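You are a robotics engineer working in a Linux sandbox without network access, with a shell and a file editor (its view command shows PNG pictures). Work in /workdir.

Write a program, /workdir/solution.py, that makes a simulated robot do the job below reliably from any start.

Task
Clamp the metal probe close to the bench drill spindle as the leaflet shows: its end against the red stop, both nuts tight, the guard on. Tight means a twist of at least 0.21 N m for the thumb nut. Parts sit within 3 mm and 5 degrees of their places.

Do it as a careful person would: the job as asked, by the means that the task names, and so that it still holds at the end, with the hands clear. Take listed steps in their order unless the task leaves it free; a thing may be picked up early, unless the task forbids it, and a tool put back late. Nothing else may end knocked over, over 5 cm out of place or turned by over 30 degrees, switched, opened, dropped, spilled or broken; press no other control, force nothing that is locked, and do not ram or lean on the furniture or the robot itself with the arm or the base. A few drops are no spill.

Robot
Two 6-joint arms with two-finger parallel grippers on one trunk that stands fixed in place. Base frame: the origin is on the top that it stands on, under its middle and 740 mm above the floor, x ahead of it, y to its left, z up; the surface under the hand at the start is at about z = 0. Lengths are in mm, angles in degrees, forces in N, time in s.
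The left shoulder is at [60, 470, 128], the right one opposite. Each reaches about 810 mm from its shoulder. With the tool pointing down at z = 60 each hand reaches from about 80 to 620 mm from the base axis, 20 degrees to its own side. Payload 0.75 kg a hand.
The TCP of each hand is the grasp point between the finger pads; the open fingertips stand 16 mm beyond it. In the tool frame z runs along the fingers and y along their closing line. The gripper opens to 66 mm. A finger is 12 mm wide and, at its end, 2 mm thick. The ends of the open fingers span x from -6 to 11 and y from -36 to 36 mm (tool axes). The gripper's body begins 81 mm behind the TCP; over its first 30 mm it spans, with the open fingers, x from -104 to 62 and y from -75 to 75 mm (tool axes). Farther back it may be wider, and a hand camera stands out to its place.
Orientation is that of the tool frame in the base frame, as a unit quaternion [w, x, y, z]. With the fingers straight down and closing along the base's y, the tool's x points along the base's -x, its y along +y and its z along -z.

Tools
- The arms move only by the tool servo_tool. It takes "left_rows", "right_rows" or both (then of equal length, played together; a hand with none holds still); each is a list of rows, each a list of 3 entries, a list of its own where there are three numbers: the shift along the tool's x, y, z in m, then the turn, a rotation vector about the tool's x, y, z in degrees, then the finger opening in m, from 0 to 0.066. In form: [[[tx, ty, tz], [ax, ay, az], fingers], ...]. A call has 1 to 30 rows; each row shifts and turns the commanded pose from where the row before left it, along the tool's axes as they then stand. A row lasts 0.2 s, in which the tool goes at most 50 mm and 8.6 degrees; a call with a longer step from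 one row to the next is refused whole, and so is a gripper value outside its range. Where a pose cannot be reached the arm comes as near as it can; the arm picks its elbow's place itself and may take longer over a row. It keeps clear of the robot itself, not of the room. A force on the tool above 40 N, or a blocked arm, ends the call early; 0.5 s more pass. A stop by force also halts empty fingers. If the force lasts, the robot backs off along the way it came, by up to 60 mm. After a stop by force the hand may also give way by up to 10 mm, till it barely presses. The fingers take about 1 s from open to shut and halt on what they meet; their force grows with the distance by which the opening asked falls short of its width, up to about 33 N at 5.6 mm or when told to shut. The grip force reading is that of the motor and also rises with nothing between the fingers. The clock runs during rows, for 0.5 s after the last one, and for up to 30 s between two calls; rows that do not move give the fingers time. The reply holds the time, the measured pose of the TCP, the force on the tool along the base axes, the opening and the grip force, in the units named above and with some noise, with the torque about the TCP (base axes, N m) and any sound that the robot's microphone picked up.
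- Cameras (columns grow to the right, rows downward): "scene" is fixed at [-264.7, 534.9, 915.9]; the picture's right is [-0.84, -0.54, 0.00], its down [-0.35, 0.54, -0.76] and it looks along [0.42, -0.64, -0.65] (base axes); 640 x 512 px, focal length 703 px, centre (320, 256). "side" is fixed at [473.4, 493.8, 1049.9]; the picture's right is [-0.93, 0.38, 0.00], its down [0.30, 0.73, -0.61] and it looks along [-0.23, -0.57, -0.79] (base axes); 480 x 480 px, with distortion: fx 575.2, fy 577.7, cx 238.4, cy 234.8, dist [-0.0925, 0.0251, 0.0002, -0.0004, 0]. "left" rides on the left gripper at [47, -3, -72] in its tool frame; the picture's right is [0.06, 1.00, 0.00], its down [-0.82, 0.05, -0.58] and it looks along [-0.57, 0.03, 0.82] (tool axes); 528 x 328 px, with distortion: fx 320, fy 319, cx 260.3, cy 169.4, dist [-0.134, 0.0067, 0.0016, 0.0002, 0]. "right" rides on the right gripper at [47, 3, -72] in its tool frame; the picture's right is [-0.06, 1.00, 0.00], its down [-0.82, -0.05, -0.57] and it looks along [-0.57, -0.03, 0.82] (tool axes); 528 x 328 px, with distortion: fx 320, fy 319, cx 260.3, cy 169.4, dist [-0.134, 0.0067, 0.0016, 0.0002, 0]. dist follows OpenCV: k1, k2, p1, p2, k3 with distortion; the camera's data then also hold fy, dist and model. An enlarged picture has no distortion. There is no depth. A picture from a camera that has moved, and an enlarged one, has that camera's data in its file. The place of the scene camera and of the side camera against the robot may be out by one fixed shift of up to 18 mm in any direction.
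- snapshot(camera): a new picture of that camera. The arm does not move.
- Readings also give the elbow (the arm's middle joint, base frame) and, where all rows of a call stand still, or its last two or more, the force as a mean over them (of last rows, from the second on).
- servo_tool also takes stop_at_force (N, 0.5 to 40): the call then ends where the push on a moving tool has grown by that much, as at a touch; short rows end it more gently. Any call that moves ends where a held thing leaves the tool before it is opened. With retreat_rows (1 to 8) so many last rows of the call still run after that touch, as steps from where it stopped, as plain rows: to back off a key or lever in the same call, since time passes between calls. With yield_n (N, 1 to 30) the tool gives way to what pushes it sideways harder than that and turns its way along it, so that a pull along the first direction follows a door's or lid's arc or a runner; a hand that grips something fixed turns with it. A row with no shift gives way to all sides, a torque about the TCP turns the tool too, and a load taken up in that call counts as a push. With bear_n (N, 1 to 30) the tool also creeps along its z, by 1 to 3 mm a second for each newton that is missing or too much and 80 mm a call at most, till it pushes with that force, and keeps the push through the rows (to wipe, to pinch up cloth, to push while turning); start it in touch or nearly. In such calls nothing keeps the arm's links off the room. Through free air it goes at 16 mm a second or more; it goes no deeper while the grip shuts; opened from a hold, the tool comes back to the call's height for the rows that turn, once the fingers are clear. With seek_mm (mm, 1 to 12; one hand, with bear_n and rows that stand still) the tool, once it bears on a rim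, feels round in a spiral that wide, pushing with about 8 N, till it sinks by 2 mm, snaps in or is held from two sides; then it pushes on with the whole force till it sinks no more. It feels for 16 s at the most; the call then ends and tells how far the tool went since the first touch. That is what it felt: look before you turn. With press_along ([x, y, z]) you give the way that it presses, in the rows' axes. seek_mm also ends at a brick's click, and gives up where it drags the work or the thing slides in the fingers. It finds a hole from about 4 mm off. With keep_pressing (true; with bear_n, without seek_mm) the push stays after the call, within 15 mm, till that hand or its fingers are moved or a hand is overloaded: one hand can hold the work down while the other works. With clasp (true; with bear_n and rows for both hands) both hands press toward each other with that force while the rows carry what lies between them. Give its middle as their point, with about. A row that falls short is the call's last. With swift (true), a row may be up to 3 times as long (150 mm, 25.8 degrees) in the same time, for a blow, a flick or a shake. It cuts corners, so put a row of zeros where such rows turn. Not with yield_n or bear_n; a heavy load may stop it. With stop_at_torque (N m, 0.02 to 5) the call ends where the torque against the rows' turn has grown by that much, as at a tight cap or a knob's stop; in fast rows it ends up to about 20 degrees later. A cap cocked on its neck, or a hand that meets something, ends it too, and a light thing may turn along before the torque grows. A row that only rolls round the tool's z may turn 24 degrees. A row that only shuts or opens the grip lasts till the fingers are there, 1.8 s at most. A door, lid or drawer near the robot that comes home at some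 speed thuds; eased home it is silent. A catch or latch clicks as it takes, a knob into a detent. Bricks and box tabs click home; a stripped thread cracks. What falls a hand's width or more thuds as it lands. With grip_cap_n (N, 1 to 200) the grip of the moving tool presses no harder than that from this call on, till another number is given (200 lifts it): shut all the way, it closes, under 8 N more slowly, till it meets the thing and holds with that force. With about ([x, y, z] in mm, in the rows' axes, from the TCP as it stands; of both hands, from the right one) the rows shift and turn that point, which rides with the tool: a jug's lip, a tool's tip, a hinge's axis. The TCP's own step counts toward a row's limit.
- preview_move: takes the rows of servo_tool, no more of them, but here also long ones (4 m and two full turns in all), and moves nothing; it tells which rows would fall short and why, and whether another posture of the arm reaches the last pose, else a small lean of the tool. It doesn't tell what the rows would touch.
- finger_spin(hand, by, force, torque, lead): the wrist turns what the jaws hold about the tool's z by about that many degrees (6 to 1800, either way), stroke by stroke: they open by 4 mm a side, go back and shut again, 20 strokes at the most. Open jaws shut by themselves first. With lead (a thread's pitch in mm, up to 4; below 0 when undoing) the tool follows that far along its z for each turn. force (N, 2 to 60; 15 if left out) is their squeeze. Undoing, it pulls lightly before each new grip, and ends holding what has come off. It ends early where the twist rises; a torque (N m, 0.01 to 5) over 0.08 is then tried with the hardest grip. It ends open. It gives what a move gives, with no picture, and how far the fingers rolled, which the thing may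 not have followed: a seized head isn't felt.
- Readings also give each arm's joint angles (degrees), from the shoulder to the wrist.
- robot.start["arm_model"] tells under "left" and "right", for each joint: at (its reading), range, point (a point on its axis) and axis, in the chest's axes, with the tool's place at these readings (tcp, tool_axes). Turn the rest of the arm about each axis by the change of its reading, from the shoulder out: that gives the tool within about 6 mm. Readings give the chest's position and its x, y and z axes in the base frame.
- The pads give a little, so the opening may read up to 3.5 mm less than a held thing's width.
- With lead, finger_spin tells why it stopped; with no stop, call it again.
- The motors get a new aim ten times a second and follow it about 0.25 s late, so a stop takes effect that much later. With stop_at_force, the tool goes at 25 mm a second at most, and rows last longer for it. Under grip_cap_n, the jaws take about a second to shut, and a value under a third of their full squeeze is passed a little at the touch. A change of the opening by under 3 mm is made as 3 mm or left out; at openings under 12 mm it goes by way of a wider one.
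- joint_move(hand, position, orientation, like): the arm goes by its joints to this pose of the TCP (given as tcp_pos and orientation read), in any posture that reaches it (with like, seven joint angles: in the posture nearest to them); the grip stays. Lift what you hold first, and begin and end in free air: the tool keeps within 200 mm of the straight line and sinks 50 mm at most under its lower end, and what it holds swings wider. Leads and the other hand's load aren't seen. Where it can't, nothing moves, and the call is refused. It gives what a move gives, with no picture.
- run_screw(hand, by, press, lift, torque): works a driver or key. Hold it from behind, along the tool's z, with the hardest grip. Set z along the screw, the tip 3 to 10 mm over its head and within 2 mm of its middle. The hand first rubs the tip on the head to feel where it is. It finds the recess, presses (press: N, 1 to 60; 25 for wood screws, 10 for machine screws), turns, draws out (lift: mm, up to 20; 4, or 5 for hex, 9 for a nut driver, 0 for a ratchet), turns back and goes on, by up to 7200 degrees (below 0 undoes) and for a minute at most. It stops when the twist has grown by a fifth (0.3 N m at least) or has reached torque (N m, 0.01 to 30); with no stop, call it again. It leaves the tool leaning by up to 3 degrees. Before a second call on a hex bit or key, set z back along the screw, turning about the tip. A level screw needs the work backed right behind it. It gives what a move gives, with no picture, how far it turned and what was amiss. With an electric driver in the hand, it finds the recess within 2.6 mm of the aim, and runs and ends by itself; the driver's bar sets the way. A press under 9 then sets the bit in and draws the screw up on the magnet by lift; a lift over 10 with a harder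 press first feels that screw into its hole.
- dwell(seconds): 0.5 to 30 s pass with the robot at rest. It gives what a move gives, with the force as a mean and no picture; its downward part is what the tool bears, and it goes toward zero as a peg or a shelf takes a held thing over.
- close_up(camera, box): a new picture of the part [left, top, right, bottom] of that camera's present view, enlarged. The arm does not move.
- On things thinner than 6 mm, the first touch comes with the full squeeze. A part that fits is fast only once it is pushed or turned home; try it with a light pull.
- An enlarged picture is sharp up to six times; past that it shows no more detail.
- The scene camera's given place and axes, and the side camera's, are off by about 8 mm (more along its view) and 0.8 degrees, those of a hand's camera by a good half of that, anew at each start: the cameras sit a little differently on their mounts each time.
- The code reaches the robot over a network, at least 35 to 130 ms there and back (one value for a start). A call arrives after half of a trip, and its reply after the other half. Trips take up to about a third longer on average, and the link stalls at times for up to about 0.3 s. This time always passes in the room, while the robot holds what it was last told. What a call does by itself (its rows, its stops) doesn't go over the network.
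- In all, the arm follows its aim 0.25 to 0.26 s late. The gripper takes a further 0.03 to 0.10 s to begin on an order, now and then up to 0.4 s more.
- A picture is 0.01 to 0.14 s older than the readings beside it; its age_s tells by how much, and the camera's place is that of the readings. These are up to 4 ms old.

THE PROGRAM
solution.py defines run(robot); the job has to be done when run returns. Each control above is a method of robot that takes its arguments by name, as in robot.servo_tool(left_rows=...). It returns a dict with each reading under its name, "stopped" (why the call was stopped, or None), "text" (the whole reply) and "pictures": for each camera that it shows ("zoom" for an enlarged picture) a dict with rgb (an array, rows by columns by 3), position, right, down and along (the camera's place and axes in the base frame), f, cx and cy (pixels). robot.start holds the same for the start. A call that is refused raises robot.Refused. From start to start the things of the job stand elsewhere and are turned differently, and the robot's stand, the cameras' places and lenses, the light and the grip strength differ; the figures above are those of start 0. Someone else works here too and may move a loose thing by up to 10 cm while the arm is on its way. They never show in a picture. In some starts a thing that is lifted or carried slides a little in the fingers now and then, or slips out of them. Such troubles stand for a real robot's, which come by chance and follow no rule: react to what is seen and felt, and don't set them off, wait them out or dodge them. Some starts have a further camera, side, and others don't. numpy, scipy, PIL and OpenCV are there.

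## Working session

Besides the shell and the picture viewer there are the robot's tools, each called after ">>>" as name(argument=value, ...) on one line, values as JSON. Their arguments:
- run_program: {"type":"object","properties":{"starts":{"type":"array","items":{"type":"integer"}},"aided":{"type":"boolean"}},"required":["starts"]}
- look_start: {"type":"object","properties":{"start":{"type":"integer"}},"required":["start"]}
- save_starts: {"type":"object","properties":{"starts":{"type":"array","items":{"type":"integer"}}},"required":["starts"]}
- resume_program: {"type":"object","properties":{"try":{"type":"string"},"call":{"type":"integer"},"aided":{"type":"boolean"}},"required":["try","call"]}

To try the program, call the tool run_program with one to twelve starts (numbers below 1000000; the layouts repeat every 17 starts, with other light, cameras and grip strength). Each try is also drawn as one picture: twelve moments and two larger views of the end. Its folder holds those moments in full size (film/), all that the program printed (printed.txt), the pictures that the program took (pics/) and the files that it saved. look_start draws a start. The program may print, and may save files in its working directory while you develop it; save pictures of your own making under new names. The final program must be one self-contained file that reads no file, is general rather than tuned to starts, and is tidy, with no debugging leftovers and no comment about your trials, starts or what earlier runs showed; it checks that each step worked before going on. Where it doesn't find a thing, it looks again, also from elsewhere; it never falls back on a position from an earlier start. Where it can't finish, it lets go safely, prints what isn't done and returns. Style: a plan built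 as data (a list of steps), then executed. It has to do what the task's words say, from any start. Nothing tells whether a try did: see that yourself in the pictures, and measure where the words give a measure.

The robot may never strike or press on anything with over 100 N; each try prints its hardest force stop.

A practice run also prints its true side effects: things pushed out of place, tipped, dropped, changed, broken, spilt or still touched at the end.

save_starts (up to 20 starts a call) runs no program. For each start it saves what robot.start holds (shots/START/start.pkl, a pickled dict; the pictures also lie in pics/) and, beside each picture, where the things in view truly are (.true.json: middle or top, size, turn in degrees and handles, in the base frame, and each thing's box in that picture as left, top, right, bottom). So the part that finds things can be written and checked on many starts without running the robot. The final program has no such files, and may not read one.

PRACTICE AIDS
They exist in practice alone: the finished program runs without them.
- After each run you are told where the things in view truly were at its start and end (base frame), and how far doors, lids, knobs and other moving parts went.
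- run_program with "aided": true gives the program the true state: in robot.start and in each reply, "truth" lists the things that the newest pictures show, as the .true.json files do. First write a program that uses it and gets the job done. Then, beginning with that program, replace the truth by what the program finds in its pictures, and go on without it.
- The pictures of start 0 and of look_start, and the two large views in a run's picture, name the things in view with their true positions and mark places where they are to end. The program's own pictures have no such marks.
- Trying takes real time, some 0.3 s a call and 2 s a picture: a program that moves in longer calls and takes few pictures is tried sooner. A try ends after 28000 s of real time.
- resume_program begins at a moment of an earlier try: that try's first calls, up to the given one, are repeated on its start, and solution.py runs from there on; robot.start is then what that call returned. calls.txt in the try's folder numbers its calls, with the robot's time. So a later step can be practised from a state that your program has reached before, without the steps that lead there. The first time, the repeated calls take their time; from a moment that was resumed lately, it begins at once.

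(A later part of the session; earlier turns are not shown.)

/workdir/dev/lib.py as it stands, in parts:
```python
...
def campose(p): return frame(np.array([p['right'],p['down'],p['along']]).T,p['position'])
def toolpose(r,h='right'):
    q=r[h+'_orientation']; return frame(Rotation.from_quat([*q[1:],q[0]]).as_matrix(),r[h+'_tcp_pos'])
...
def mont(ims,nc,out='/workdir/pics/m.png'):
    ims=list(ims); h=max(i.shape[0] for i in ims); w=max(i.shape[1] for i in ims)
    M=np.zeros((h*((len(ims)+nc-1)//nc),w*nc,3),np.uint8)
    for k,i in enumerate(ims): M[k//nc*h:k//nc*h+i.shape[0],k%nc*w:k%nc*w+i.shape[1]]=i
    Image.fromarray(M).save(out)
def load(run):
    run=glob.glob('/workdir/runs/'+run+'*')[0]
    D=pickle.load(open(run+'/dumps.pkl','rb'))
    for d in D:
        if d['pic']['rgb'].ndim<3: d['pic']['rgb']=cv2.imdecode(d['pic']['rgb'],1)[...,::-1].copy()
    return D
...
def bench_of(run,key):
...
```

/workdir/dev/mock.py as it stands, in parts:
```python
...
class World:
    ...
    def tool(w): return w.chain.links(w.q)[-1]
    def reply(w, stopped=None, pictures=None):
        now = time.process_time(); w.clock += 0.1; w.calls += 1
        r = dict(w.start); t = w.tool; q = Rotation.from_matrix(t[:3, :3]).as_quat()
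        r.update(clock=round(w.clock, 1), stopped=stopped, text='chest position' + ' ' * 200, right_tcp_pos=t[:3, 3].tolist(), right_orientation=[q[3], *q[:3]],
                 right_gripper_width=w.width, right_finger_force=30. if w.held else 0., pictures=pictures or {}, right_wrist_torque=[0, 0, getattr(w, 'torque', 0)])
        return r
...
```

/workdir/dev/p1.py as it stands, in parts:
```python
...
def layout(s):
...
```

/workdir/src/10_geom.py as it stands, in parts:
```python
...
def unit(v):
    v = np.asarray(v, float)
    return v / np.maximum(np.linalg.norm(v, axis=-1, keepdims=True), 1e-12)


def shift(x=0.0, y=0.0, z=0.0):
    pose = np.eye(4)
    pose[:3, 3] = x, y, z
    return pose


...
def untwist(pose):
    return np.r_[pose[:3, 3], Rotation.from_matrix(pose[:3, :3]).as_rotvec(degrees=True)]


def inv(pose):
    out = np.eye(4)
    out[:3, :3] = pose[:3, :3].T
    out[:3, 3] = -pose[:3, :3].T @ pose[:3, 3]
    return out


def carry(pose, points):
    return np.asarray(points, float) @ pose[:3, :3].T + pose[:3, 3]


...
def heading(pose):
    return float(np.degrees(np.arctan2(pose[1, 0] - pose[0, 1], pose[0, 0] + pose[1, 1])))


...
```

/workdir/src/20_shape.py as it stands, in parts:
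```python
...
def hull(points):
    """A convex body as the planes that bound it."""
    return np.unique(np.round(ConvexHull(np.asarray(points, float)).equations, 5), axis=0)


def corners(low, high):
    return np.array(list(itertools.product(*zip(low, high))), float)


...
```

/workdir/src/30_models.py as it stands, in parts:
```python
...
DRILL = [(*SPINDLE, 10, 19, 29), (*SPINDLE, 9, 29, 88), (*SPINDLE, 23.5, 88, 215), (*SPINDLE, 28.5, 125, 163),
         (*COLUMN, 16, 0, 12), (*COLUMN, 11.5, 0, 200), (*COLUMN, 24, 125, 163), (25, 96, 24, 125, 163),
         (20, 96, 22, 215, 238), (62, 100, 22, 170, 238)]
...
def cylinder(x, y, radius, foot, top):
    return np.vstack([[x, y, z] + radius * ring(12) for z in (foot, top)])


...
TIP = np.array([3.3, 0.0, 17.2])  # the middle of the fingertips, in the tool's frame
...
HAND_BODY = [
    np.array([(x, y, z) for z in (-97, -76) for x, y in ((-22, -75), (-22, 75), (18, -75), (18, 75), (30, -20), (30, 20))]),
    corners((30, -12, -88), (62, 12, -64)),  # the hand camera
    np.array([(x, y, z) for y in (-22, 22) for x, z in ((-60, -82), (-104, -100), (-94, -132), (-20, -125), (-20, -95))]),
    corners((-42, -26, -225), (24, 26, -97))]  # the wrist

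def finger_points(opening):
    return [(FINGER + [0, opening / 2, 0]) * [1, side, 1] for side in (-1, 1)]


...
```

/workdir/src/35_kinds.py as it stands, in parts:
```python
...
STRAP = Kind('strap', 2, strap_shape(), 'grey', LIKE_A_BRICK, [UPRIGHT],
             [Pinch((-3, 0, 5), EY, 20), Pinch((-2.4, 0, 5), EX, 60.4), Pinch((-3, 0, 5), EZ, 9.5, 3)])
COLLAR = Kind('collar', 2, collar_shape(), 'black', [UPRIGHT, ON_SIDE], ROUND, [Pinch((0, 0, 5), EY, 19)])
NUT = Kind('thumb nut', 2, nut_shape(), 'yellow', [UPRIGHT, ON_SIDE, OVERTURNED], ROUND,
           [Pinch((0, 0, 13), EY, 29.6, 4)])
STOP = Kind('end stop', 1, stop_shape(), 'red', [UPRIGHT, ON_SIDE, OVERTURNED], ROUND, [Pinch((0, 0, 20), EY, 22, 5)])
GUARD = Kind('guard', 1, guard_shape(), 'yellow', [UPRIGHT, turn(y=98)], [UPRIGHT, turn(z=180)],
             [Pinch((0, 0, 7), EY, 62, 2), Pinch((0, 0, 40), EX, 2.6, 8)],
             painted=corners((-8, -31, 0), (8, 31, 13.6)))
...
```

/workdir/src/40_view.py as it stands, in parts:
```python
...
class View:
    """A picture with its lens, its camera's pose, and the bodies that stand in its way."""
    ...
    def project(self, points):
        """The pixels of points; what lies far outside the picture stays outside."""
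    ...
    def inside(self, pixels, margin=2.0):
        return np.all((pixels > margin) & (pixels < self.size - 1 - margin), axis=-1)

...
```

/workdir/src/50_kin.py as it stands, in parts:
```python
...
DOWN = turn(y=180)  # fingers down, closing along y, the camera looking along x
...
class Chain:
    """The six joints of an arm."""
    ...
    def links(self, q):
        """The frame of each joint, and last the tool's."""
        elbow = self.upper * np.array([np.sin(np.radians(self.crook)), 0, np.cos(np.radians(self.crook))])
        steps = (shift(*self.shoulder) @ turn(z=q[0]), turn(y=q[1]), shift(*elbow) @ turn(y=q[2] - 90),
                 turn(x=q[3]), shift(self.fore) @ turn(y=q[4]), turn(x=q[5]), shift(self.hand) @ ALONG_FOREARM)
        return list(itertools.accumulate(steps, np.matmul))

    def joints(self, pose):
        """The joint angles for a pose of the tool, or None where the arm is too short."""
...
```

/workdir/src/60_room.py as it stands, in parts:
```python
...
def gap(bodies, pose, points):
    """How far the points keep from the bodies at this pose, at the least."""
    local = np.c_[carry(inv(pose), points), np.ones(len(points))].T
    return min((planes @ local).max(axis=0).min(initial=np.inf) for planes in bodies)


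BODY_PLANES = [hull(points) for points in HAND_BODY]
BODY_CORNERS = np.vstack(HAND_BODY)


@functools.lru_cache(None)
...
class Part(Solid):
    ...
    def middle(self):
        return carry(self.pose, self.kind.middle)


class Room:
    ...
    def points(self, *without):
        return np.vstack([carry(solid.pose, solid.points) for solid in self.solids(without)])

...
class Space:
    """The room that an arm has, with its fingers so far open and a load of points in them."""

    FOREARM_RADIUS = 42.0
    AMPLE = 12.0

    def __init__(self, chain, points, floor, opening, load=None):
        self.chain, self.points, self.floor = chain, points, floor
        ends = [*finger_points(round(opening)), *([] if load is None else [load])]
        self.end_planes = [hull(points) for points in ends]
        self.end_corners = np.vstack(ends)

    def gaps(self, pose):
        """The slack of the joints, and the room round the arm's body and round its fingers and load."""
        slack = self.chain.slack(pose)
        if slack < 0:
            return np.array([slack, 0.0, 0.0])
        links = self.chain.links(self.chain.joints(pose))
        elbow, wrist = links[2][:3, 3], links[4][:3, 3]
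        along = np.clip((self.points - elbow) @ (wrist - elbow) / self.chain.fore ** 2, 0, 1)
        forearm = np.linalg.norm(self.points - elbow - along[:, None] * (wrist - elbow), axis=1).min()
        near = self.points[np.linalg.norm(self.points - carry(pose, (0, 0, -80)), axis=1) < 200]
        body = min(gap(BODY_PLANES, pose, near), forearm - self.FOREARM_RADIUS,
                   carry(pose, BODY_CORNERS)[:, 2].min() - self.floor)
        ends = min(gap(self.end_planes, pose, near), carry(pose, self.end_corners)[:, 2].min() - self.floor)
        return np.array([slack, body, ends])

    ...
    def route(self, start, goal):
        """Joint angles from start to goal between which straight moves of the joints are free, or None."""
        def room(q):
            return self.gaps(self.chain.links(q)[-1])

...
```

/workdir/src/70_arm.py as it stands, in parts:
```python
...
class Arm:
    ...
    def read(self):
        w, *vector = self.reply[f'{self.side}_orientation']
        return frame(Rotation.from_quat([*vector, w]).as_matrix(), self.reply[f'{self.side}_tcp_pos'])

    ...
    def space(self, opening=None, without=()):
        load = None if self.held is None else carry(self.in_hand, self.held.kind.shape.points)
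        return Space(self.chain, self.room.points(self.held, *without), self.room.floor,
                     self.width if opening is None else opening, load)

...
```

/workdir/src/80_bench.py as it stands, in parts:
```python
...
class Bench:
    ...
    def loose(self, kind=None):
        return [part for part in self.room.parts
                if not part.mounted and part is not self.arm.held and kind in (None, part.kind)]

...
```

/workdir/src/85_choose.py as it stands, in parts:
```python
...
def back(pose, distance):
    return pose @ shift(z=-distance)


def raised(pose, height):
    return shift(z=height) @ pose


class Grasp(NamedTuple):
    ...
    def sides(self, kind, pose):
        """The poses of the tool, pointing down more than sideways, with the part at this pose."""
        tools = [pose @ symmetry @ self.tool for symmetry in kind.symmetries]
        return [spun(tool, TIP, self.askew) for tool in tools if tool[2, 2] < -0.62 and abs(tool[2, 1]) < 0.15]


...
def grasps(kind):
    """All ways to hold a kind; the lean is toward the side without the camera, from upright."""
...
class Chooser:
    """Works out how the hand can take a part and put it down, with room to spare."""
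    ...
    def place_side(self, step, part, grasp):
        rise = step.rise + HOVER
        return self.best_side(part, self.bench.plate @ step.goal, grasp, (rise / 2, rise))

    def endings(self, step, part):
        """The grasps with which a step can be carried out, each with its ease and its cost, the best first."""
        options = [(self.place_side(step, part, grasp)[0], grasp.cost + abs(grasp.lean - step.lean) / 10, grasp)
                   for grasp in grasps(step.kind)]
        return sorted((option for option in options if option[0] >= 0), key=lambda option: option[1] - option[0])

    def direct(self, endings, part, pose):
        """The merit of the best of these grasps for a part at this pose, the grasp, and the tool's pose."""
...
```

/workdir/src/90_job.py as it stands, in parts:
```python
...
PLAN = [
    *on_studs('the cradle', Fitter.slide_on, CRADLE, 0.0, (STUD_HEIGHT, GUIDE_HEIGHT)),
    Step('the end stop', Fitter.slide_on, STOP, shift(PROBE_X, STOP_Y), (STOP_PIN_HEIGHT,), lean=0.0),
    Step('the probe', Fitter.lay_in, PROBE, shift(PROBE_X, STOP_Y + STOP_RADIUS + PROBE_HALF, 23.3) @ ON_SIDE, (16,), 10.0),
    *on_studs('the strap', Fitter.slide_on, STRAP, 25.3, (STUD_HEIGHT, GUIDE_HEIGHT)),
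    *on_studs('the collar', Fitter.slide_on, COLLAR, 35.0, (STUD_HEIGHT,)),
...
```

```bash
cd /workdir; ls runs/012_start1; sed -n '/^def _run\|^def run/,$p' runs/012_start1/solution.py | tail -50 | cut -c1-220; cat dev/k4.py | cut -c1-250
```

```text
calls.txt
film
film.png
pics
prev.pkl
printed.txt
solution.py
def save_dumps():
    pickle.dump(DEV['dumps'], open('dumps.pkl', 'wb'))
    pickle.dump(DEV['states'], open('states.pkl', 'wb'))
    print('\n' + ' ' * 3000)
_run = run
def run(robot):
    try:
        _run(Counted(robot))
    except Exception:
        import traceback; print(traceback.format_exc())
    finally:
        save_dumps()
def run(robot):
    bench = Bench(robot); arm = bench.arm
    out = []
    def timed(name, f):
        t, c = time.time(), arm.reply['clock']
        r = f()
        if isinstance(r, dict) and 'clock' in r: arm.reply = r
        print(name, 'real', round(time.time() - t, 2), 'sim', round(arm.reply['clock'] - c, 2))
    timed('dwell', lambda: robot.dwell(seconds=5))
    timed('still', lambda: arm.play([arm.aim] * 20))
    timed('snap', lambda: robot.snapshot(camera='right'))
    timed('zoom', lambda: robot.close_up(camera='right', box=[100, 100, 300, 220]))
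    hub = shift(230, -330, 160) @ DOWN
    timed('move', lambda: arm.glide(hub, pace=30))
    rng = np.random.default_rng(1)
    t = time.time()
    while len(out) < 260:
        r, b = rng.uniform(110, 260), rng.uniform(-10, 90)
        psi, lean = rng.uniform(0, 360), rng.uniform(-45, 45)
        pose = shift(60 + r * np.cos(np.radians(b)), -470 + r * np.sin(np.radians(b)), 5) @ turn(z=psi) @ turn(y=lean) @ DOWN @ shift(*-TIP)
        if arm.chain.slack(pose) < 3: continue
        g = Space(arm.chain, bench.room.points(), 0.0, 34).gaps(pose)
        if g[1] < 0 or g[2] < 0 or (g[1] > 70 and rng.random() < 0.8): continue
        q0, q1 = arm.chain.joints(arm.aim), arm.chain.joints(raised(pose, 120))
        if q1 is None: continue
        poses = [arm.chain.links(q0 + s * (q1 - q0))[-1] for s in np.linspace(0, 1, 7)[1:]] + [raised(pose, h) for h in (80, 60, 40, 30, 20, 10, 0)]
        rows, last = [], arm.aim
        for p in poses:
            s = untwist(inv(last) @ p); last = p
            rows.append([(s[:3] / 1000).tolist(), s[3:].tolist(), 0.034])
        try:
            rep = robot.preview_move(right_rows=rows)
        except robot.Refused as e:
            rep = {'text': 'refused ' + str(e)}
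        out.append((pose, g, {k: v for k, v in rep.items() if k != 'pictures'}))
        if time.time() - t > 300: break
    print('previews', len(out), time.time() - t)
    pickle.dump(out, open('prev.pkl', 'wb'))
exec(open('/workdir/dev/lib.py').read())
MOUNT=twist([47.5,2.8,-71.5,-26.85,-28.5,90.2])
for run in sys.argv[1:]:
    D=pickle.load(open(f'runs/{run}/data.pkl','rb')); ch=Chain(D['start']['arm_model']['right'],np.array(D['start']['chest position']))
    a=[];b=[];c=[];e=[]
    for o in D['out']:
        T=toolpose(o['read']); C=campose(o['pics'][0])@inv(MOUNT); q=np.array(o['read']['right_joint angles'])[[0,1,3,4,5,6]]
        a.append(untwist(inv(T)@C)); b.append(C[:3,3]-T[:3,3]); c.append(ch.joints(C)-q); e.append(ch.joints(T)-q)
    a,b,c,e=map(np.array,(a,b,c,e)); print(run,'tool',a.mean(0),a.std(0),'\n  base',b.mean(0),b.std(0),'\n  q cam',c.mean(0),c.std(0),'\n  q tcp',e.mean(0),e.std(0))
print(b[:12])
```

```bash
cd /workdir; cat > /tmp/a.py <<'E'
exec(open('/workdir/dev/p1.py').read().split("if __name__")[0])
P=pickle.load(open('/workdir/runs/012_start1/prev.pkl','rb'))
b=layout(5); ch=b.arm.chain
print([p[2]['text'][:260] for p in P if 'short' in p[2]['text']][:4])
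foot=carry(b.room.fixed['foot'].pose,b.room.fixed['foot'].points)
sp=Space(ch,foot,0,34)
rows=[]
for pose,g,rep in P:
    bad='fall short' in rep['text'] and ('13' in rep['text'].split('fall short')[1][:60])
    near=foot
    rows.append((bad,gap(BODY_PLANES,pose,foot),gap(sp.end_planes,pose,foot),*[gap([pl],pose,foot) for pl in BODY_PLANES], np.hypot(*(carry(pose,TIP)[:2]-(60,-470)))))
R=np.array(rows); print(len(R),R[:,0].sum())
for lo,hi in ((-40,-20),(-20,-10),(-10,-5),(-5,0),(0,6),(6,12),(12,30),(30,200)):
    k=(R[:,1]>=lo)&(R[:,1]<hi); k2=(R[:,2]>=lo)&(R[:,2]<hi)&(R[:,1]>6); print(lo,hi,'body',k.sum(),R[k,0].sum(),'ends only',k2.sum(),R[k2,0].sum())
print(R[R[:,0]==1].round(0)[np.argsort(-R[R[:,0]==1][:,1])][:14])
for s,i in ((5,0),(7,1),(6,1)):
    b=layout(s); part=b.loose(STRAP)[i]; b.room.parts=[p for p in b.room.parts if p.kind in (COLLAR,NUT)]; C=Chooser(b); out=[]
    for askew in (0,-15,15,-30,30,-40,40):
      for g in grasps(STRAP):
        if askew and g.width>30: continue
        g=g._replace(askew=askew); sp=C.space(g,part)
        for t in g.sides(STRAP,part.pose):
            G=sp.gaps(t)
            if G[0]>0: out.append((min(1.5*(G[0]-3),G[1]-6,12*(G[2]-.5)),askew,g.lean,g.width,round(heading(t@DOWN)),G))
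    print(s); [print('  ',o) for o in sorted(out,key=lambda o:-o[0])[:6]]
E
python3 /tmp/a.py
```

```text
["right hand would fall short: row 9, 10, 11, 12, 13 (row 9: the arm would meet the robot's body; short by 14.0 mm and 0.0 degrees; no clear posture reaches the last pose from here; it does with the tool turned by [-14.0, 26.0, -4.0] degrees about the base axes)", "right hand would fall short: row 12, 13 (row 12: the arm would meet the robot's body; short by 8.0 mm and 0.0 degrees; no clear posture reaches the last pose from here; it does with the tool turned by [-7.0, -13.0, -1.0] degrees about the base axes)", "right hand would fall short: row 8, 9, 10, 11, 12, 13 (row 8: the arm would meet the robot's body; short by 9.0 mm and 0.0 degrees; no clear posture reaches the last pose from here; it does with the tool turned by [-22.0, 2.0, -21.0] degrees about the base axe", "right hand would fall short: row 8, 9, 10, 11, 12, 13 (row 8: the arm would meet the robot's body; short by 22.0 mm and 0.0 degrees; no clear posture reaches the last pose from here; it does with the tool turned by [-25.0, -3.0, 17.0] degrees about the base ax"]
260 94.0
-40 -20 body 11 10.0 ends only 0 0.0
-20 -10 body 52 47.0 ends only 0 0.0
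-10 -5 body 47 33.0 ends only 0 0.0
-5 0 body 17 1.0 ends only 0 0.0
0 6 body 14 2.0 ends only 2 1.0
6 12 body 18 1.0 ends only 2 0.0
12 30 body 46 0.0 ends only 14 0.0
30 200 body 55 0.0 ends only 101 0.0
[[  1.   8.   5.  21.   8.  55.  32. 130.]
 [  1.   4.  -2.   4.   4.  44.  18. 138.]
 [  1.   1.   6.   1.  39.  13.  19. 144.]
 [  1.  -5.  11.  -5.  46.  -5.   3. 217.]
 [  1.  -7. -11.  -7.  23.   7.   3. 163.]
 [  1.  -7. -10.  -7.  26.  -1.   7. 116.]
 [  1.  -7.   5.  -6.  -7.  38.  -3. 178.]
 [  1.  -7. -12.  -7.  23.  24.  12. 157.]
 [  1.  -8.  -2.  -8.  14.  37.  20. 145.]
 [  1.  -8.  -9.  -8.  30.   4.  10. 133.]
 [  1.  -8.  12.  -8.  35.  28.  19. 213.]
 [  1.  -8.  -8.  -8.   6.   9.   1. 141.]
 [  1.  -9.  -7.  -4.  34.  -9.   6. 119.]
 [  1.  -9.  10.  -9.  41.  28.  24. 205.]]
5
   (np.float64(5.809361379949252), 0, -40, 20, -173, array([ 6.87, 12.92,  1.79]))
   (np.float64(3.7553859632497932), 0, -45, 20, -173, array([ 5.5 , 13.71,  1.46]))
   (np.float64(2.020144975014901), 0, -50, 20, -173, array([ 4.35, 11.46,  1.17]))
   (np.float64(1.2680913938764178), 15, -35, 20, -158, array([ 3.85, 11.25,  2.13]))
   (np.float64(1.0703065009890054), 15, 40, 20, 22, array([39.15,  7.07,  1.79]))
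   (np.float64(0.45830379144815225), 0, -35, 20, -173, array([8.51, 6.46, 2.13]))
7
   (np.float64(-2.0028003347584615), 0, 40, 60.4, 78, array([40.38,  4.  ,  1.79]))
   (np.float64(-2.0640068580093356), 0, 35, 60.4, 78, array([37.74,  3.94,  2.13]))
   (np.float64(-5.910356748545581), 40, -50, 20, -152, array([ 4.79, 11.07,  0.01]))
   (np.float64(-6.208764146157023), 0, 45, 60.4, 78, array([42.94, -0.21,  1.46]))
   (np.float64(-7.133692191579243), 0, 30, 60.4, 78, array([35.03, -1.13,  2.5 ]))
   (np.float64(-7.861860891403909), 40, 50, 20, 28, array([40.62, -1.86,  0.53]))
6
   (np.float64(7.186169850630122), 0, -40, 60.4, -90, array([ 8.31, 13.19,  1.79]))
   (np.float64(6.52206936417177), 0, -40, 20, 180, array([ 7.35, 14.37,  1.79]))
   (np.float64(5.6605724587803365), 0, -45, 60.4, -90, array([ 6.77, 15.71,  1.46]))
   (np.float64(4.4209073125938545), 0, -45, 20, 180, array([ 5.95, 16.  ,  1.46]))
   (np.float64(3.70573020516818), 0, -50, 60.4, -90, array([ 5.47, 12.23,  1.17]))
   (np.float64(3.4671853555123064), 0, -35, 20, 180, array([9.02, 9.47, 2.13]))
```

```bash
cd /workdir; cat > /tmp/a.py <<'E'
exec(open('/workdir/dev/p1.py').read().split("if __name__")[0])
for s in range(17):
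    b=layout(s); part=b.loose(GUARD)[0]; b.room.parts=[]; C=Chooser(b); out=[]
    for g in grasps(GUARD):
        sp=C.space(g,part)
        for t in g.sides(GUARD,part.pose):
            G=np.min([sp.gaps(x) for x in (t,back(t,55),raised(t,40))],axis=0); G0=sp.gaps(t)
            out.append((round(min(1.5*(G[0]-3),G[1]-6,12*(G[2]-.5))),g.lean,g.width,round(heading(t@DOWN)),G.round().tolist(),G0.round().tolist()))
    print(s,part.middle.round(),round(heading(part.pose)))
    if s in (0,4,11,12,16):
      for w in (62,2.6): [print('  ',o) for o in sorted([o for o in out if o[2]==w],key=lambda o:-o[0])[:3]]
E=C.endings(PLAN[10],part); print([(round(e),g.lean,g.width) for e,c,g in E])
E
python3 /tmp/a.py
```

```text
0 [438.  17.  29.] 40
   (-43, 50, 62, -140, [1.0, -37.0, -2.0], [1.0, -37.0, 2.0])
   (-43, 50, 62, -140, [1.0, -37.0, -2.0], [1.0, -37.0, 2.0])
   (-44, -50, 62, 40, [1.0, -38.0, 2.0], [1.0, -38.0, 2.0])
   (-140, -50, 2.6, -50, [-90.0, 0.0, 0.0], [-90.0, 0.0, 0.0])
   (-140, -50, 2.6, 130, [-90.0, 0.0, 0.0], [-7.0, 0.0, 0.0])
   (-140, -45, 2.6, -50, [-90.0, 0.0, 0.0], [-90.0, 0.0, 0.0])
1 [391.   5.  29.] -6
2 [305.  -7.  29.] -35
3 [411.   4.  29.] -12
4 [445.  -9.  29.] 11
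   (-12, 40, 62, -169, [30.0, -6.0, 2.0], [30.0, -3.0, 2.0])
   (-12, 40, 62, -169, [30.0, -6.0, 2.0], [30.0, -3.0, 2.0])
   (-13, -45, 62, 11, [29.0, -7.0, 2.0], [29.0, -0.0, 2.0])
   (-15, -50, 2.6, 101, [28.0, -9.0, 8.0], [28.0, -9.0, 8.0])
   (-15, 45, 2.6, -79, [28.0, -9.0, 13.0], [28.0, -9.0, 13.0])
   (-15, 50, 2.6, -79, [27.0, -9.0, 8.0], [27.0, -9.0, 8.0])
5 [415.   8.  29.] 6
6 [391.  13.  29.] -8
7 [293.  18.  29.] -29
8 [298.  -2.  29.] -2
9 [294.  15.  29.] -4
10 [429.   7.  29.] 4
11 [354.  -5.  29.] 15
   (-2, -50, 62, 15, [31.0, 4.0, 2.0], [31.0, 10.0, 2.0])
   (-2, 45, 62, -165, [29.0, 4.0, 2.0], [29.0, 12.0, 2.0])
   (-2, -50, 62, 15, [31.0, 4.0, 2.0], [31.0, 10.0, 2.0])
   (-6, 5, 2.6, 105, [10.0, 0.0, 32.0], [21.0, 0.0, 32.0])
   (-6, 5, 2.6, 105, [10.0, 0.0, 32.0], [21.0, 0.0, 32.0])
   (-10, 0, 2.6, 105, [22.0, -4.0, 32.0], [24.0, -4.0, 32.0])
12 [352.   9.  29.] 41
   (-6, -20, 62, 41, [34.0, -0.0, 3.0], [34.0, 3.0, 3.0])
   (-6, 15, 62, -139, [17.0, 0.0, 4.0], [18.0, 0.0, 4.0])
   (-6, -20, 62, 41, [34.0, -0.0, 3.0], [34.0, 3.0, 3.0])
   (2, 5, 2.6, 131, [9.0, 8.0, 32.0], [20.0, 8.0, 32.0])
   (2, 5, 2.6, 131, [9.0, 8.0, 32.0], [20.0, 8.0, 32.0])
   (0, -10, 2.6, -49, [3.0, 14.0, 31.0], [18.0, 14.0, 31.0])
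13 [337.  28.  29.] 31
14 [361.  17.  29.] 15
15 [332.  15.  29.] 8
16 [326.  -8.  29.] 30
   (-4, -50, 62, 30, [19.0, 2.0, 2.0], [19.0, 7.0, 2.0])
   (-4, -5, 62, 30, [30.0, 2.0, 5.0], [30.0, 4.0, 5.0])
   (-4, -50, 62, 30, [19.0, 2.0, 2.0], [19.0, 7.0, 2.0])
   (18, 10, 2.6, 120, [18.0, 24.0, 31.0], [24.0, 27.0, 31.0])
   (18, 10, 2.6, 120, [18.0, 24.0, 31.0], [24.0, 27.0, 31.0])
   (15, 5, 2.6, 120, [25.0, 21.0, 32.0], [27.0, 21.0, 32.0])
[(12, 45, 62), (12, 45, 62), (10, 40, 62), (10, 40, 62), (9, 50, 62), (9, 50, 62), (5, 35, 62), (5, 35, 62), (12, -45, 62), (12, -45, 62), (12, -50, 62), (12, -50, 62), (2, -40, 62), (2, -40, 62)]
```

```bash
cd /workdir; cat > /tmp/a.py <<'E'
exec(open('/workdir/dev/lib.py').read())
ims=[]
for s,c in ((0,'scene'),(7,'scene'),(1,'scene'),(9,'side'),(0,'side'),(12,'side')):
    st=pickle.load(open(f'/workdir/shots/{s}/start.pkl','rb')); v=View(st['pictures'][c],campose(st['pictures'][c]))
    ch=Chain(st['arm_model']['right'],np.array(st['chest position'])); L=ch.links(ch.joints(toolpose(st)))
    k=3; im=cv2.resize(np.clip(255*(v.rgb/255)**0.6,0,255).astype(np.uint8),None,fx=k,fy=k,interpolation=cv2.INTER_CUBIC)
    def dots(P,col):
        for p in v.project(P): cv2.circle(im,tuple(int(x) for x in (p+.5)*k),1,col,-1)
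    e,w=L[2][:3,3],L[4][:3,3]; n=unit(np.cross(w-e,w-v.eye)); t=np.linspace(0,1,40)[:,None]
    for r in (-42,0,42): dots(e+t*(w-e)+r*n,(255,255,0))
    def outline(P,col): cv2.polylines(im,[cv2.convexHull(((v.project(P)+.5)*k).astype(np.int32))],True,col,1)
    for B in HAND_BODY: outline(carry(L[-1],B),(0,255,0))
    for d in DRILL: outline(carry(shift(327,-213,16),cylinder(*d)),(255,0,0))
    c0=((v.project(np.array([[250,-330,250.]]))[0])*k).astype(int); x0=max(0,c0[0]-380); y0=max(0,c0[1]-330)
    ims.append(im[y0:y0+720,x0:x0+760])
mont(ims,3)
E
python3 /tmp/a.py
```

```text
(no output)
```

View /workdir/pics/m.png

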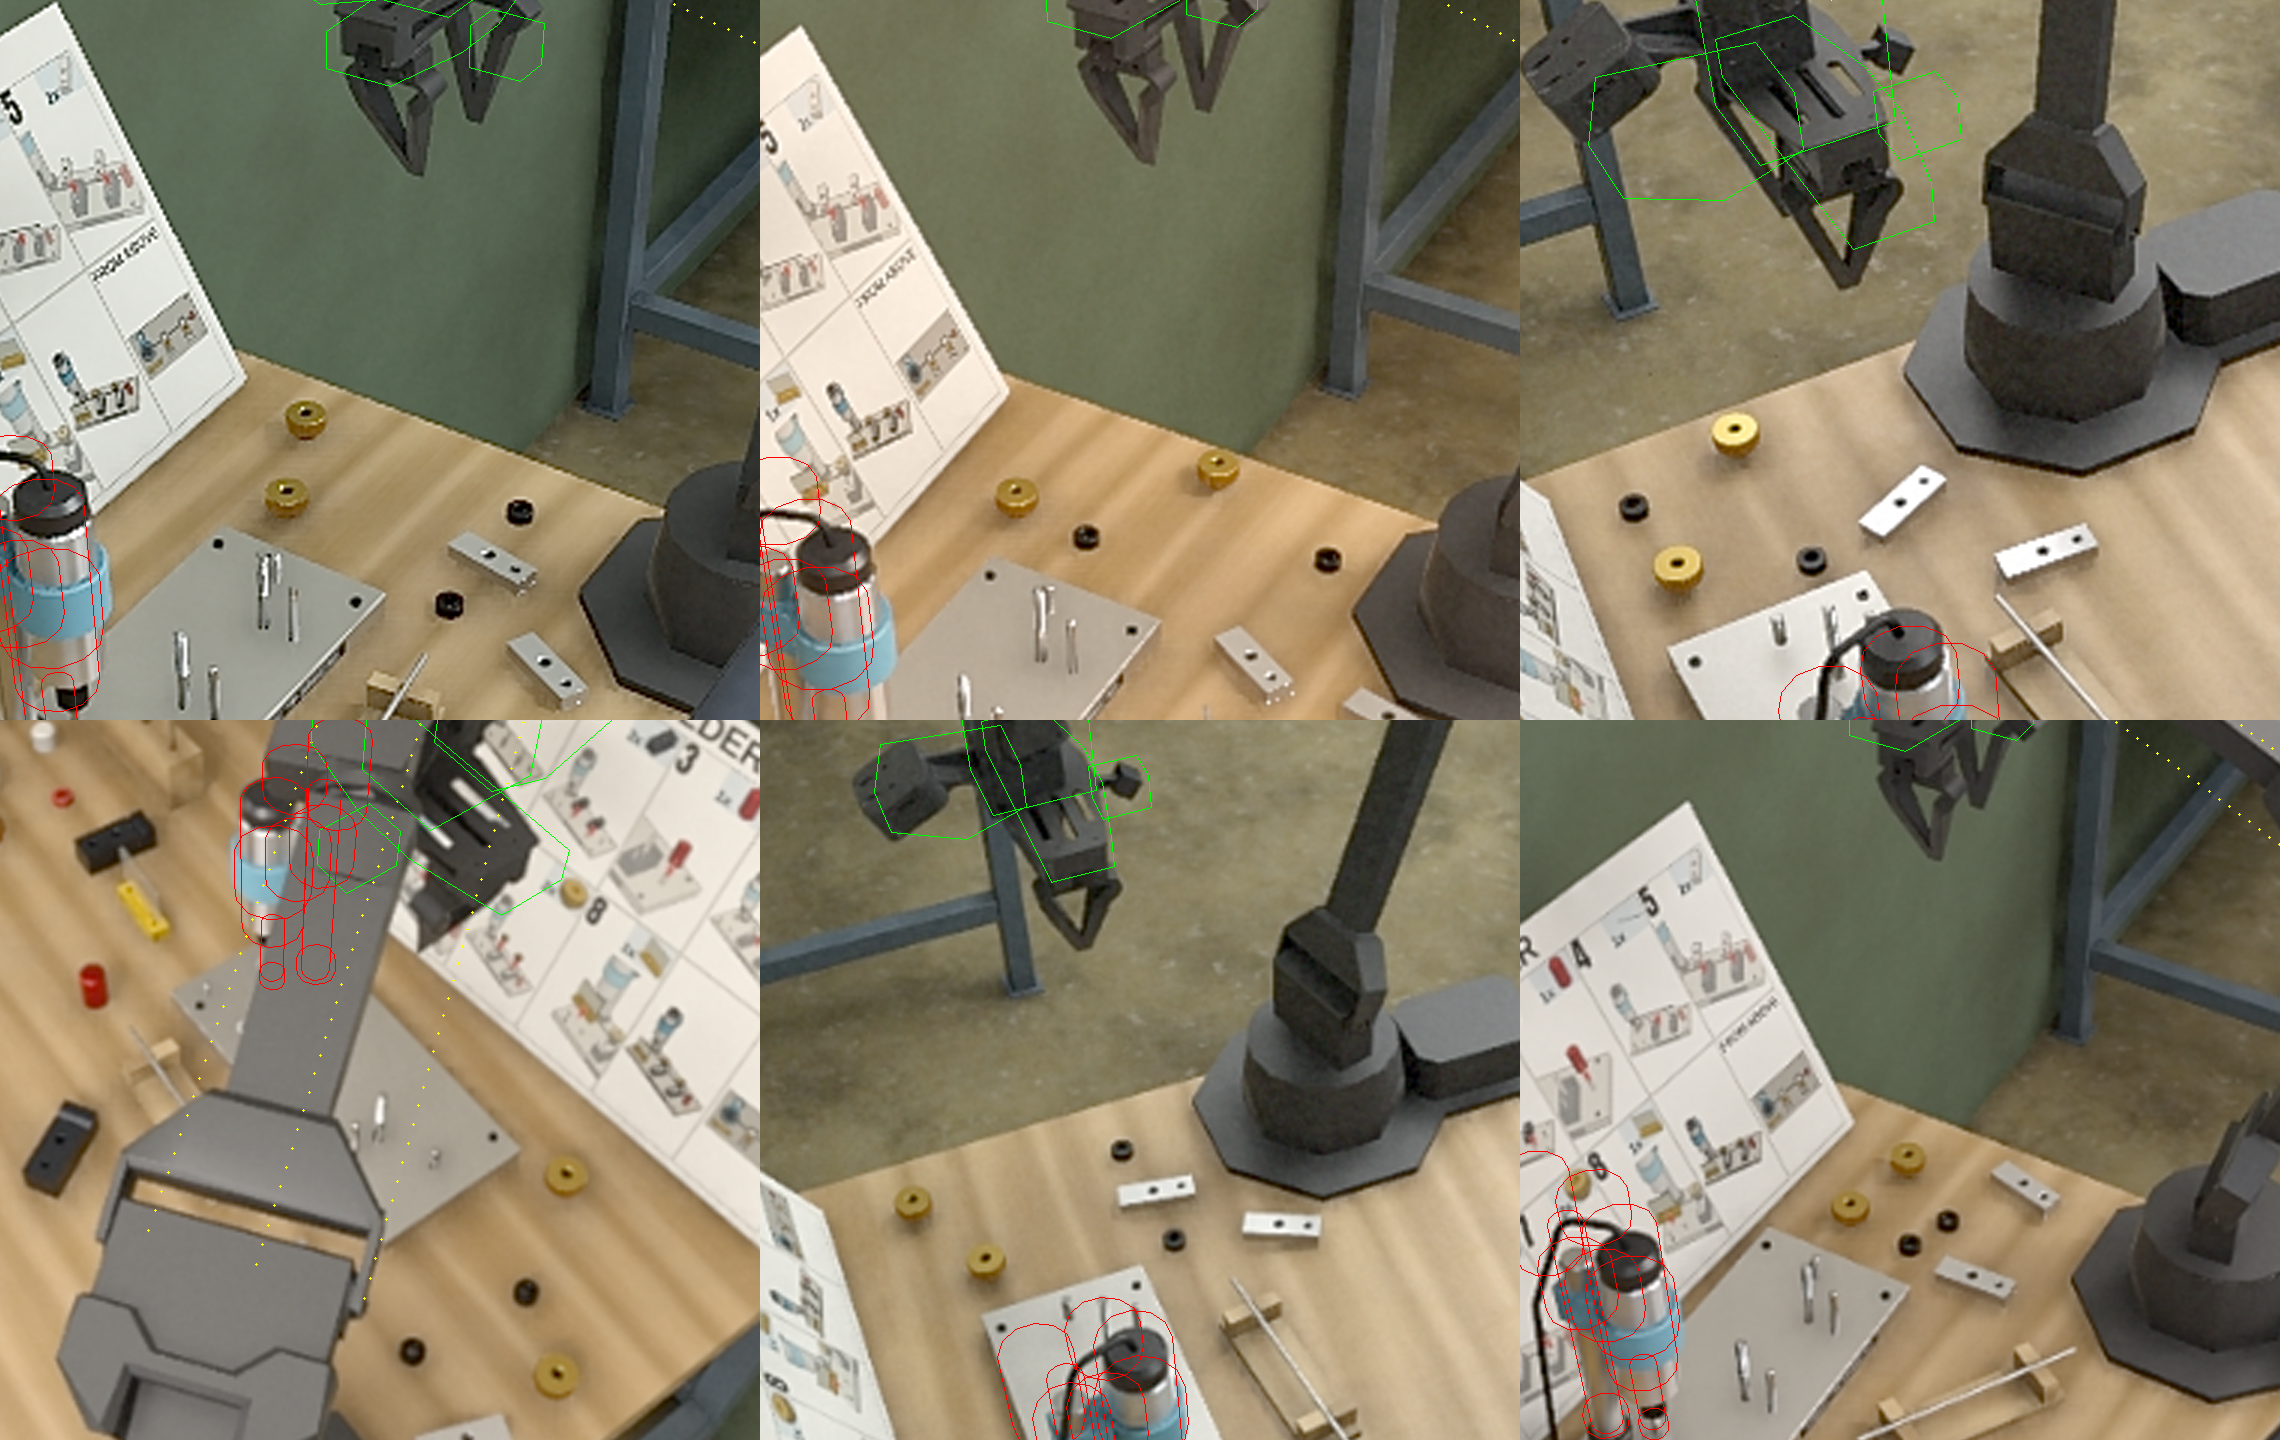

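```bash
cd /workdir; cat > /tmp/a.py <<'E'
exec(open('/workdir/dev/lib.py').read())
ims=[]
for s in range(17):
  for c in ('side','scene'):
    st=pickle.load(open(f'/workdir/shots/{s}/start.pkl','rb')); v=View(st['pictures'][c],campose(st['pictures'][c]))
    for side in ('right','left'):
        ch=Chain(st['arm_model'][side],np.array(st['chest position'])); L=ch.links(ch.joints(toolpose(st,side)))
        e,w=L[2][:3,3],L[4][:3,3]; px=v.project(np.array([w,(e+w)/2]))
        if not v.inside(px,25).all(): continue
        k=2.5; im=cv2.resize(np.clip(255*(v.rgb/255)**0.6,0,255).astype(np.uint8),None,fx=k,fy=k,interpolation=cv2.INTER_CUBIC)
        def dots(P,col):
            for p in v.project(P): cv2.circle(im,tuple(int(x) for x in (p+.5)*k),2,col,-1)
        n=unit(np.cross(w-e,w-v.eye)); t=np.linspace(0,1.2,13)[:,None]
        for r in (-40,-20,0,20,40): dots(e+t*(w-e)+r*n,(255,255,0) if r else (255,0,0))
        c0=(px.mean(0)*k).astype(int); x0=max(0,c0[0]-300); y0=max(0,c0[1]-300)
        im=im[y0:y0+600,x0:x0+600].copy(); cv2.putText(im,f'{s} {c} {side}',(5,20),0,.7,(0,255,0),2); ims.append(im)
print(len(ims)); mont(ims[::max(1,len(ims)//6)][:6],3)
E
python3 /tmp/a.py
```

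```text
18
```

View /workdir/pics/m.png

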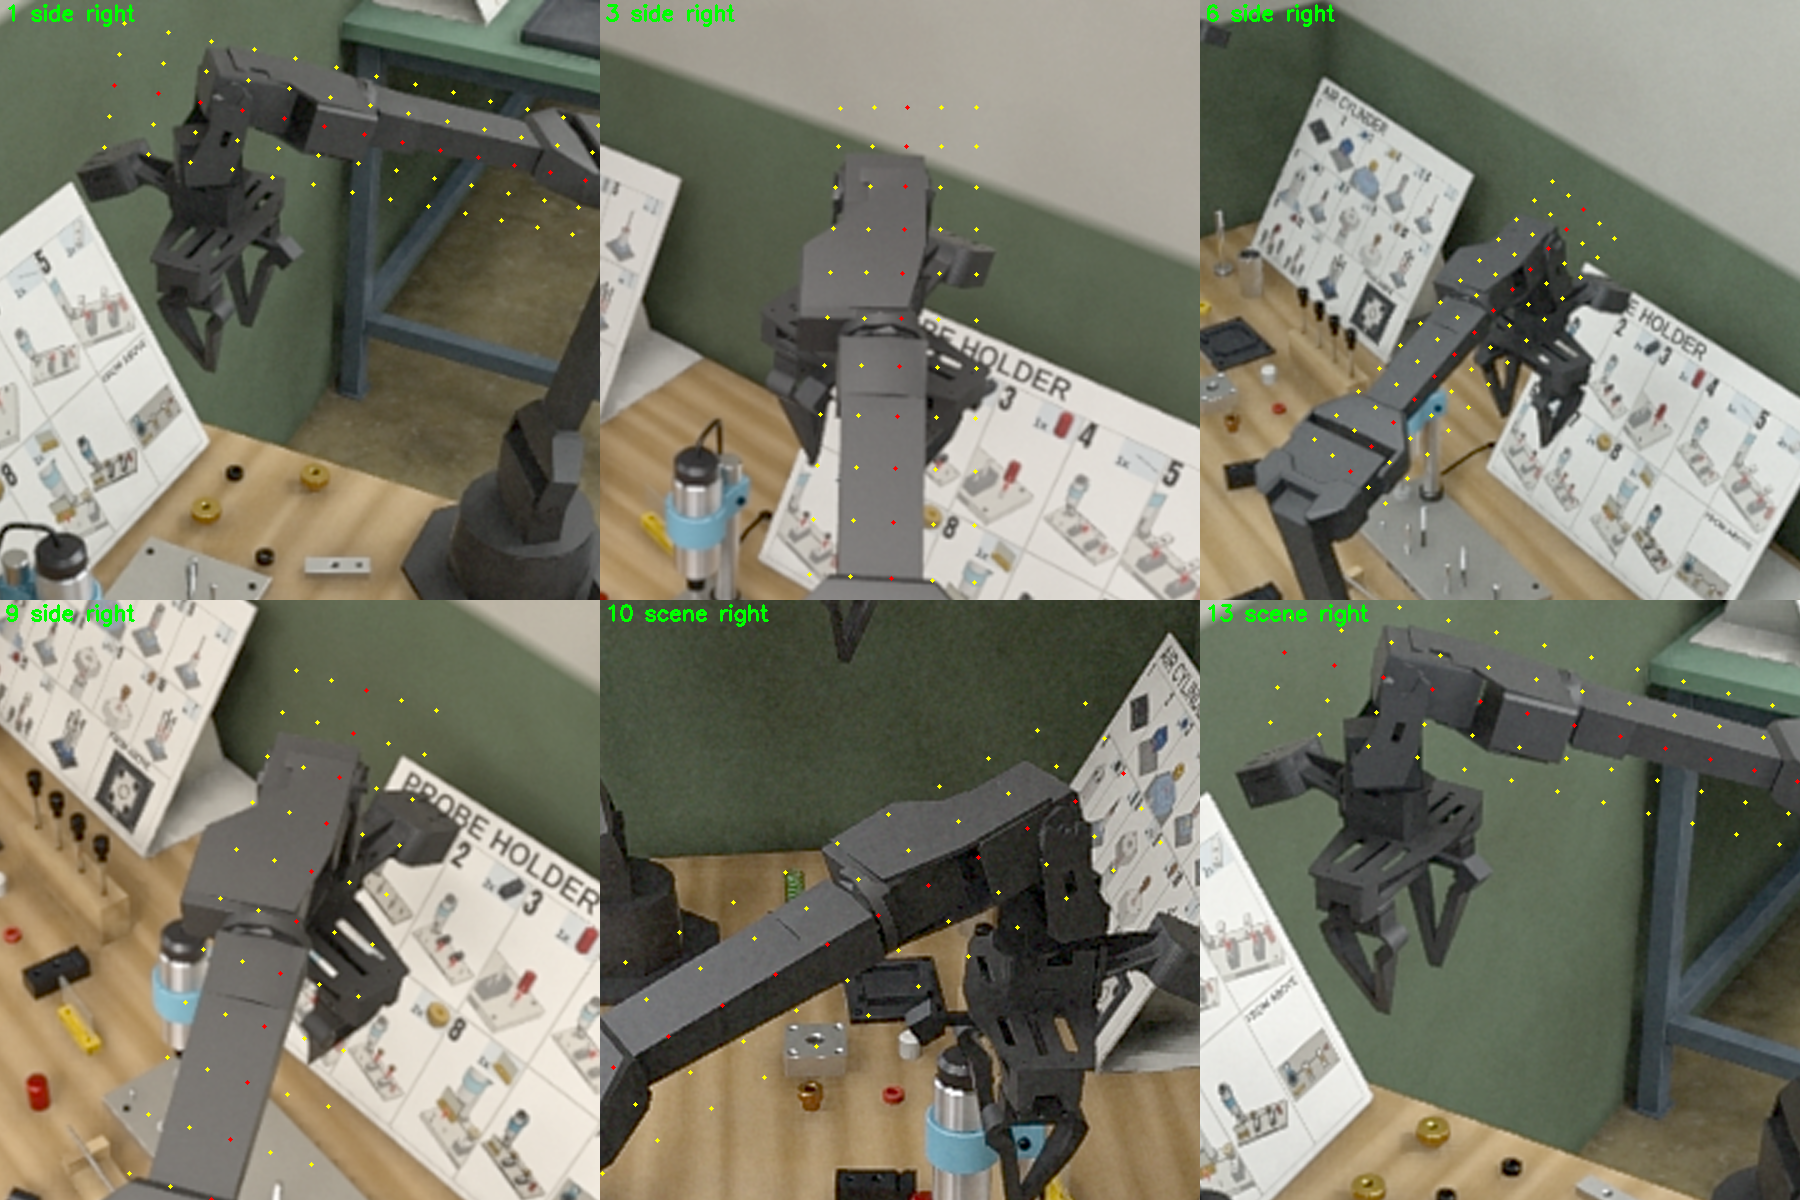

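```bash
cd /workdir; python3 - <<'E'
p='src/30_models.py'; s=open(p).read()
s=s.replace("""

def finger_points(opening):""","""
FOREARM = {2: [corners((-25, -48, -24), (70, 48, 24)), corners((70, -21, -16), (200, 21, 16))],  # by joint frame
           3: [corners((198, -23, -23), (265, 45, 23)), corners((265, -25, -23), (323, 25, 23))]}


def finger_points(opening):""")
open(p,'w').write(s)
p='src/60_room.py'; s=open(p).read()
s=s.replace("""BODY_CORNERS = np.vstack(HAND_BODY)
""","""BODY_CORNERS = np.vstack(HAND_BODY)
FOREARM_PLANES = {joint: [hull(points) for points in bodies] for joint, bodies in FOREARM.items()}
""")
s=s.replace("""    FOREARM_RADIUS = 42.0
""","")
s=s.replace("""        elbow, wrist = links[2][:3, 3], links[4][:3, 3]
        along = np.clip((self.points - elbow) @ (wrist - elbow) / self.chain.fore ** 2, 0, 1)
        forearm = np.linalg.norm(self.points - elbow - along[:, None] * (wrist - elbow), axis=1).min()
        near = self.points[np.linalg.norm(self.points - carry(pose, (0, 0, -80)), axis=1) < 200]
        body = min(gap(BODY_PLANES, pose, near), forearm - self.FOREARM_RADIUS,
                   carry(pose, BODY_CORNERS)[:, 2].min() - self.floor)
""","""        beside = self.points[np.abs(carry(inv(links[2]), self.points)[:, 1:]).max(axis=1) < 80]
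        forearm = min(gap(planes, links[joint], beside) for joint, planes in FOREARM_PLANES.items()) - self.ARM_DOUBT
        near = self.points[np.linalg.norm(self.points - carry(pose, (0, 0, -80)), axis=1) < 200]
        body = min(gap(BODY_PLANES, pose, near), forearm, carry(pose, BODY_CORNERS)[:, 2].min() - self.floor)
""")
s=s.replace("""    AMPLE = 12.0
""","""    AMPLE = 12.0
    ARM_DOUBT = 3.0  # the forearm's place is known less well than the hand's
""")
open(p,'w').write(s)
E
cat > /tmp/a.py <<'E'
exec(open('/workdir/dev/lib.py').read())
import time
b=bench_of('013_start13',2); C=Chooser(b); step=PLAN[2]; part=b.loose(STOP)[0]; arm=b.arm
E=C.endings(step,part); m,g,tool=C.direct(E,part,part.pose); print(m,g.lean,heading(tool@DOWN))
arm.held,arm.in_hand=part,inv(tool)@part.pose; arm.reply['right_gripper_width']=20.5
t2=C.place_side(step,part,g)[1]; sp=arm.space(); a,z=raised(tool,40),raised(t2,47)
qa,qz=arm.chain.joints(a),arm.chain.joints(z); print(qa,qz,sp.gaps(a),sp.gaps(z))
for h in (0,40,80,120,160,200): print(h,sp.gaps(raised(a,h)),sp.gaps(back(a,h)))
t=time.time(); print(sp.route(qa,qz),time.time()-t)
print({k:untwist(v.pose) for k,v in b.room.fixed.items()},len(sp.points))
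t=time.time(); [sp.gaps(a) for _ in range(100)]; print((time.time()-t)*10,'ms')
E
python3 /tmp/a.py
```

```text
3.0636927449233724 30 164.85469342439433
[ 63.52  43.31  59.45 -31.47  72.62 -92.95] [ 11.97   7.82 112.67  25.19  78.37  47.19] [26.69 13.1  30.75] [47.63 49.33 23.  ]
0 [26.69 13.1  30.75] [26.69 13.1  30.75]
40 [28.43 11.94 36.34] [29.32 14.02 25.35]
80 [25.06 16.16 36.32] [30.97 20.98 46.56]
120 [15.11 16.24 36.48] [25.75 26.69 50.24]
160 [-10.4   0.    0. ] [17.88 51.22 58.95]
200 [-90.   0.   0.] [ 4.07 83.7  75.1 ]
[array([ 63.52,  43.31,  59.45, -31.47,  72.62, -92.95]), array([  65.23,   37.87,   31.84,  -16.08,   67.3 , -103.23]), array([29.04,  8.02, 78.86, -2.72, 71.45, 24.95]), array([ 11.97,   7.82, 112.67,  25.19,  78.37,  47.19])] 0.6679351329803467
{'foot': array([  60.1, -470. ,    0. ,    0. ,    0. ,    0. ]), 'mast': array([0., 0., 0., 0., 0., 0.]), 'plate': array([ 329.17, -210.02,   16.  ,    0.  ,    0.  ,    0.47]), 'leaflet': array([ 469.25, -270.68,   -0.  ,    0.  ,    0.  ,    2.  ]), 'neighbours': array([0., 0., 0., 0., 0., 0.]), 'rest': array([ 149.26, -225.58,   25.92,   18.08,  117.99,  117.82])} 17319
2.194075584411621 ms
```

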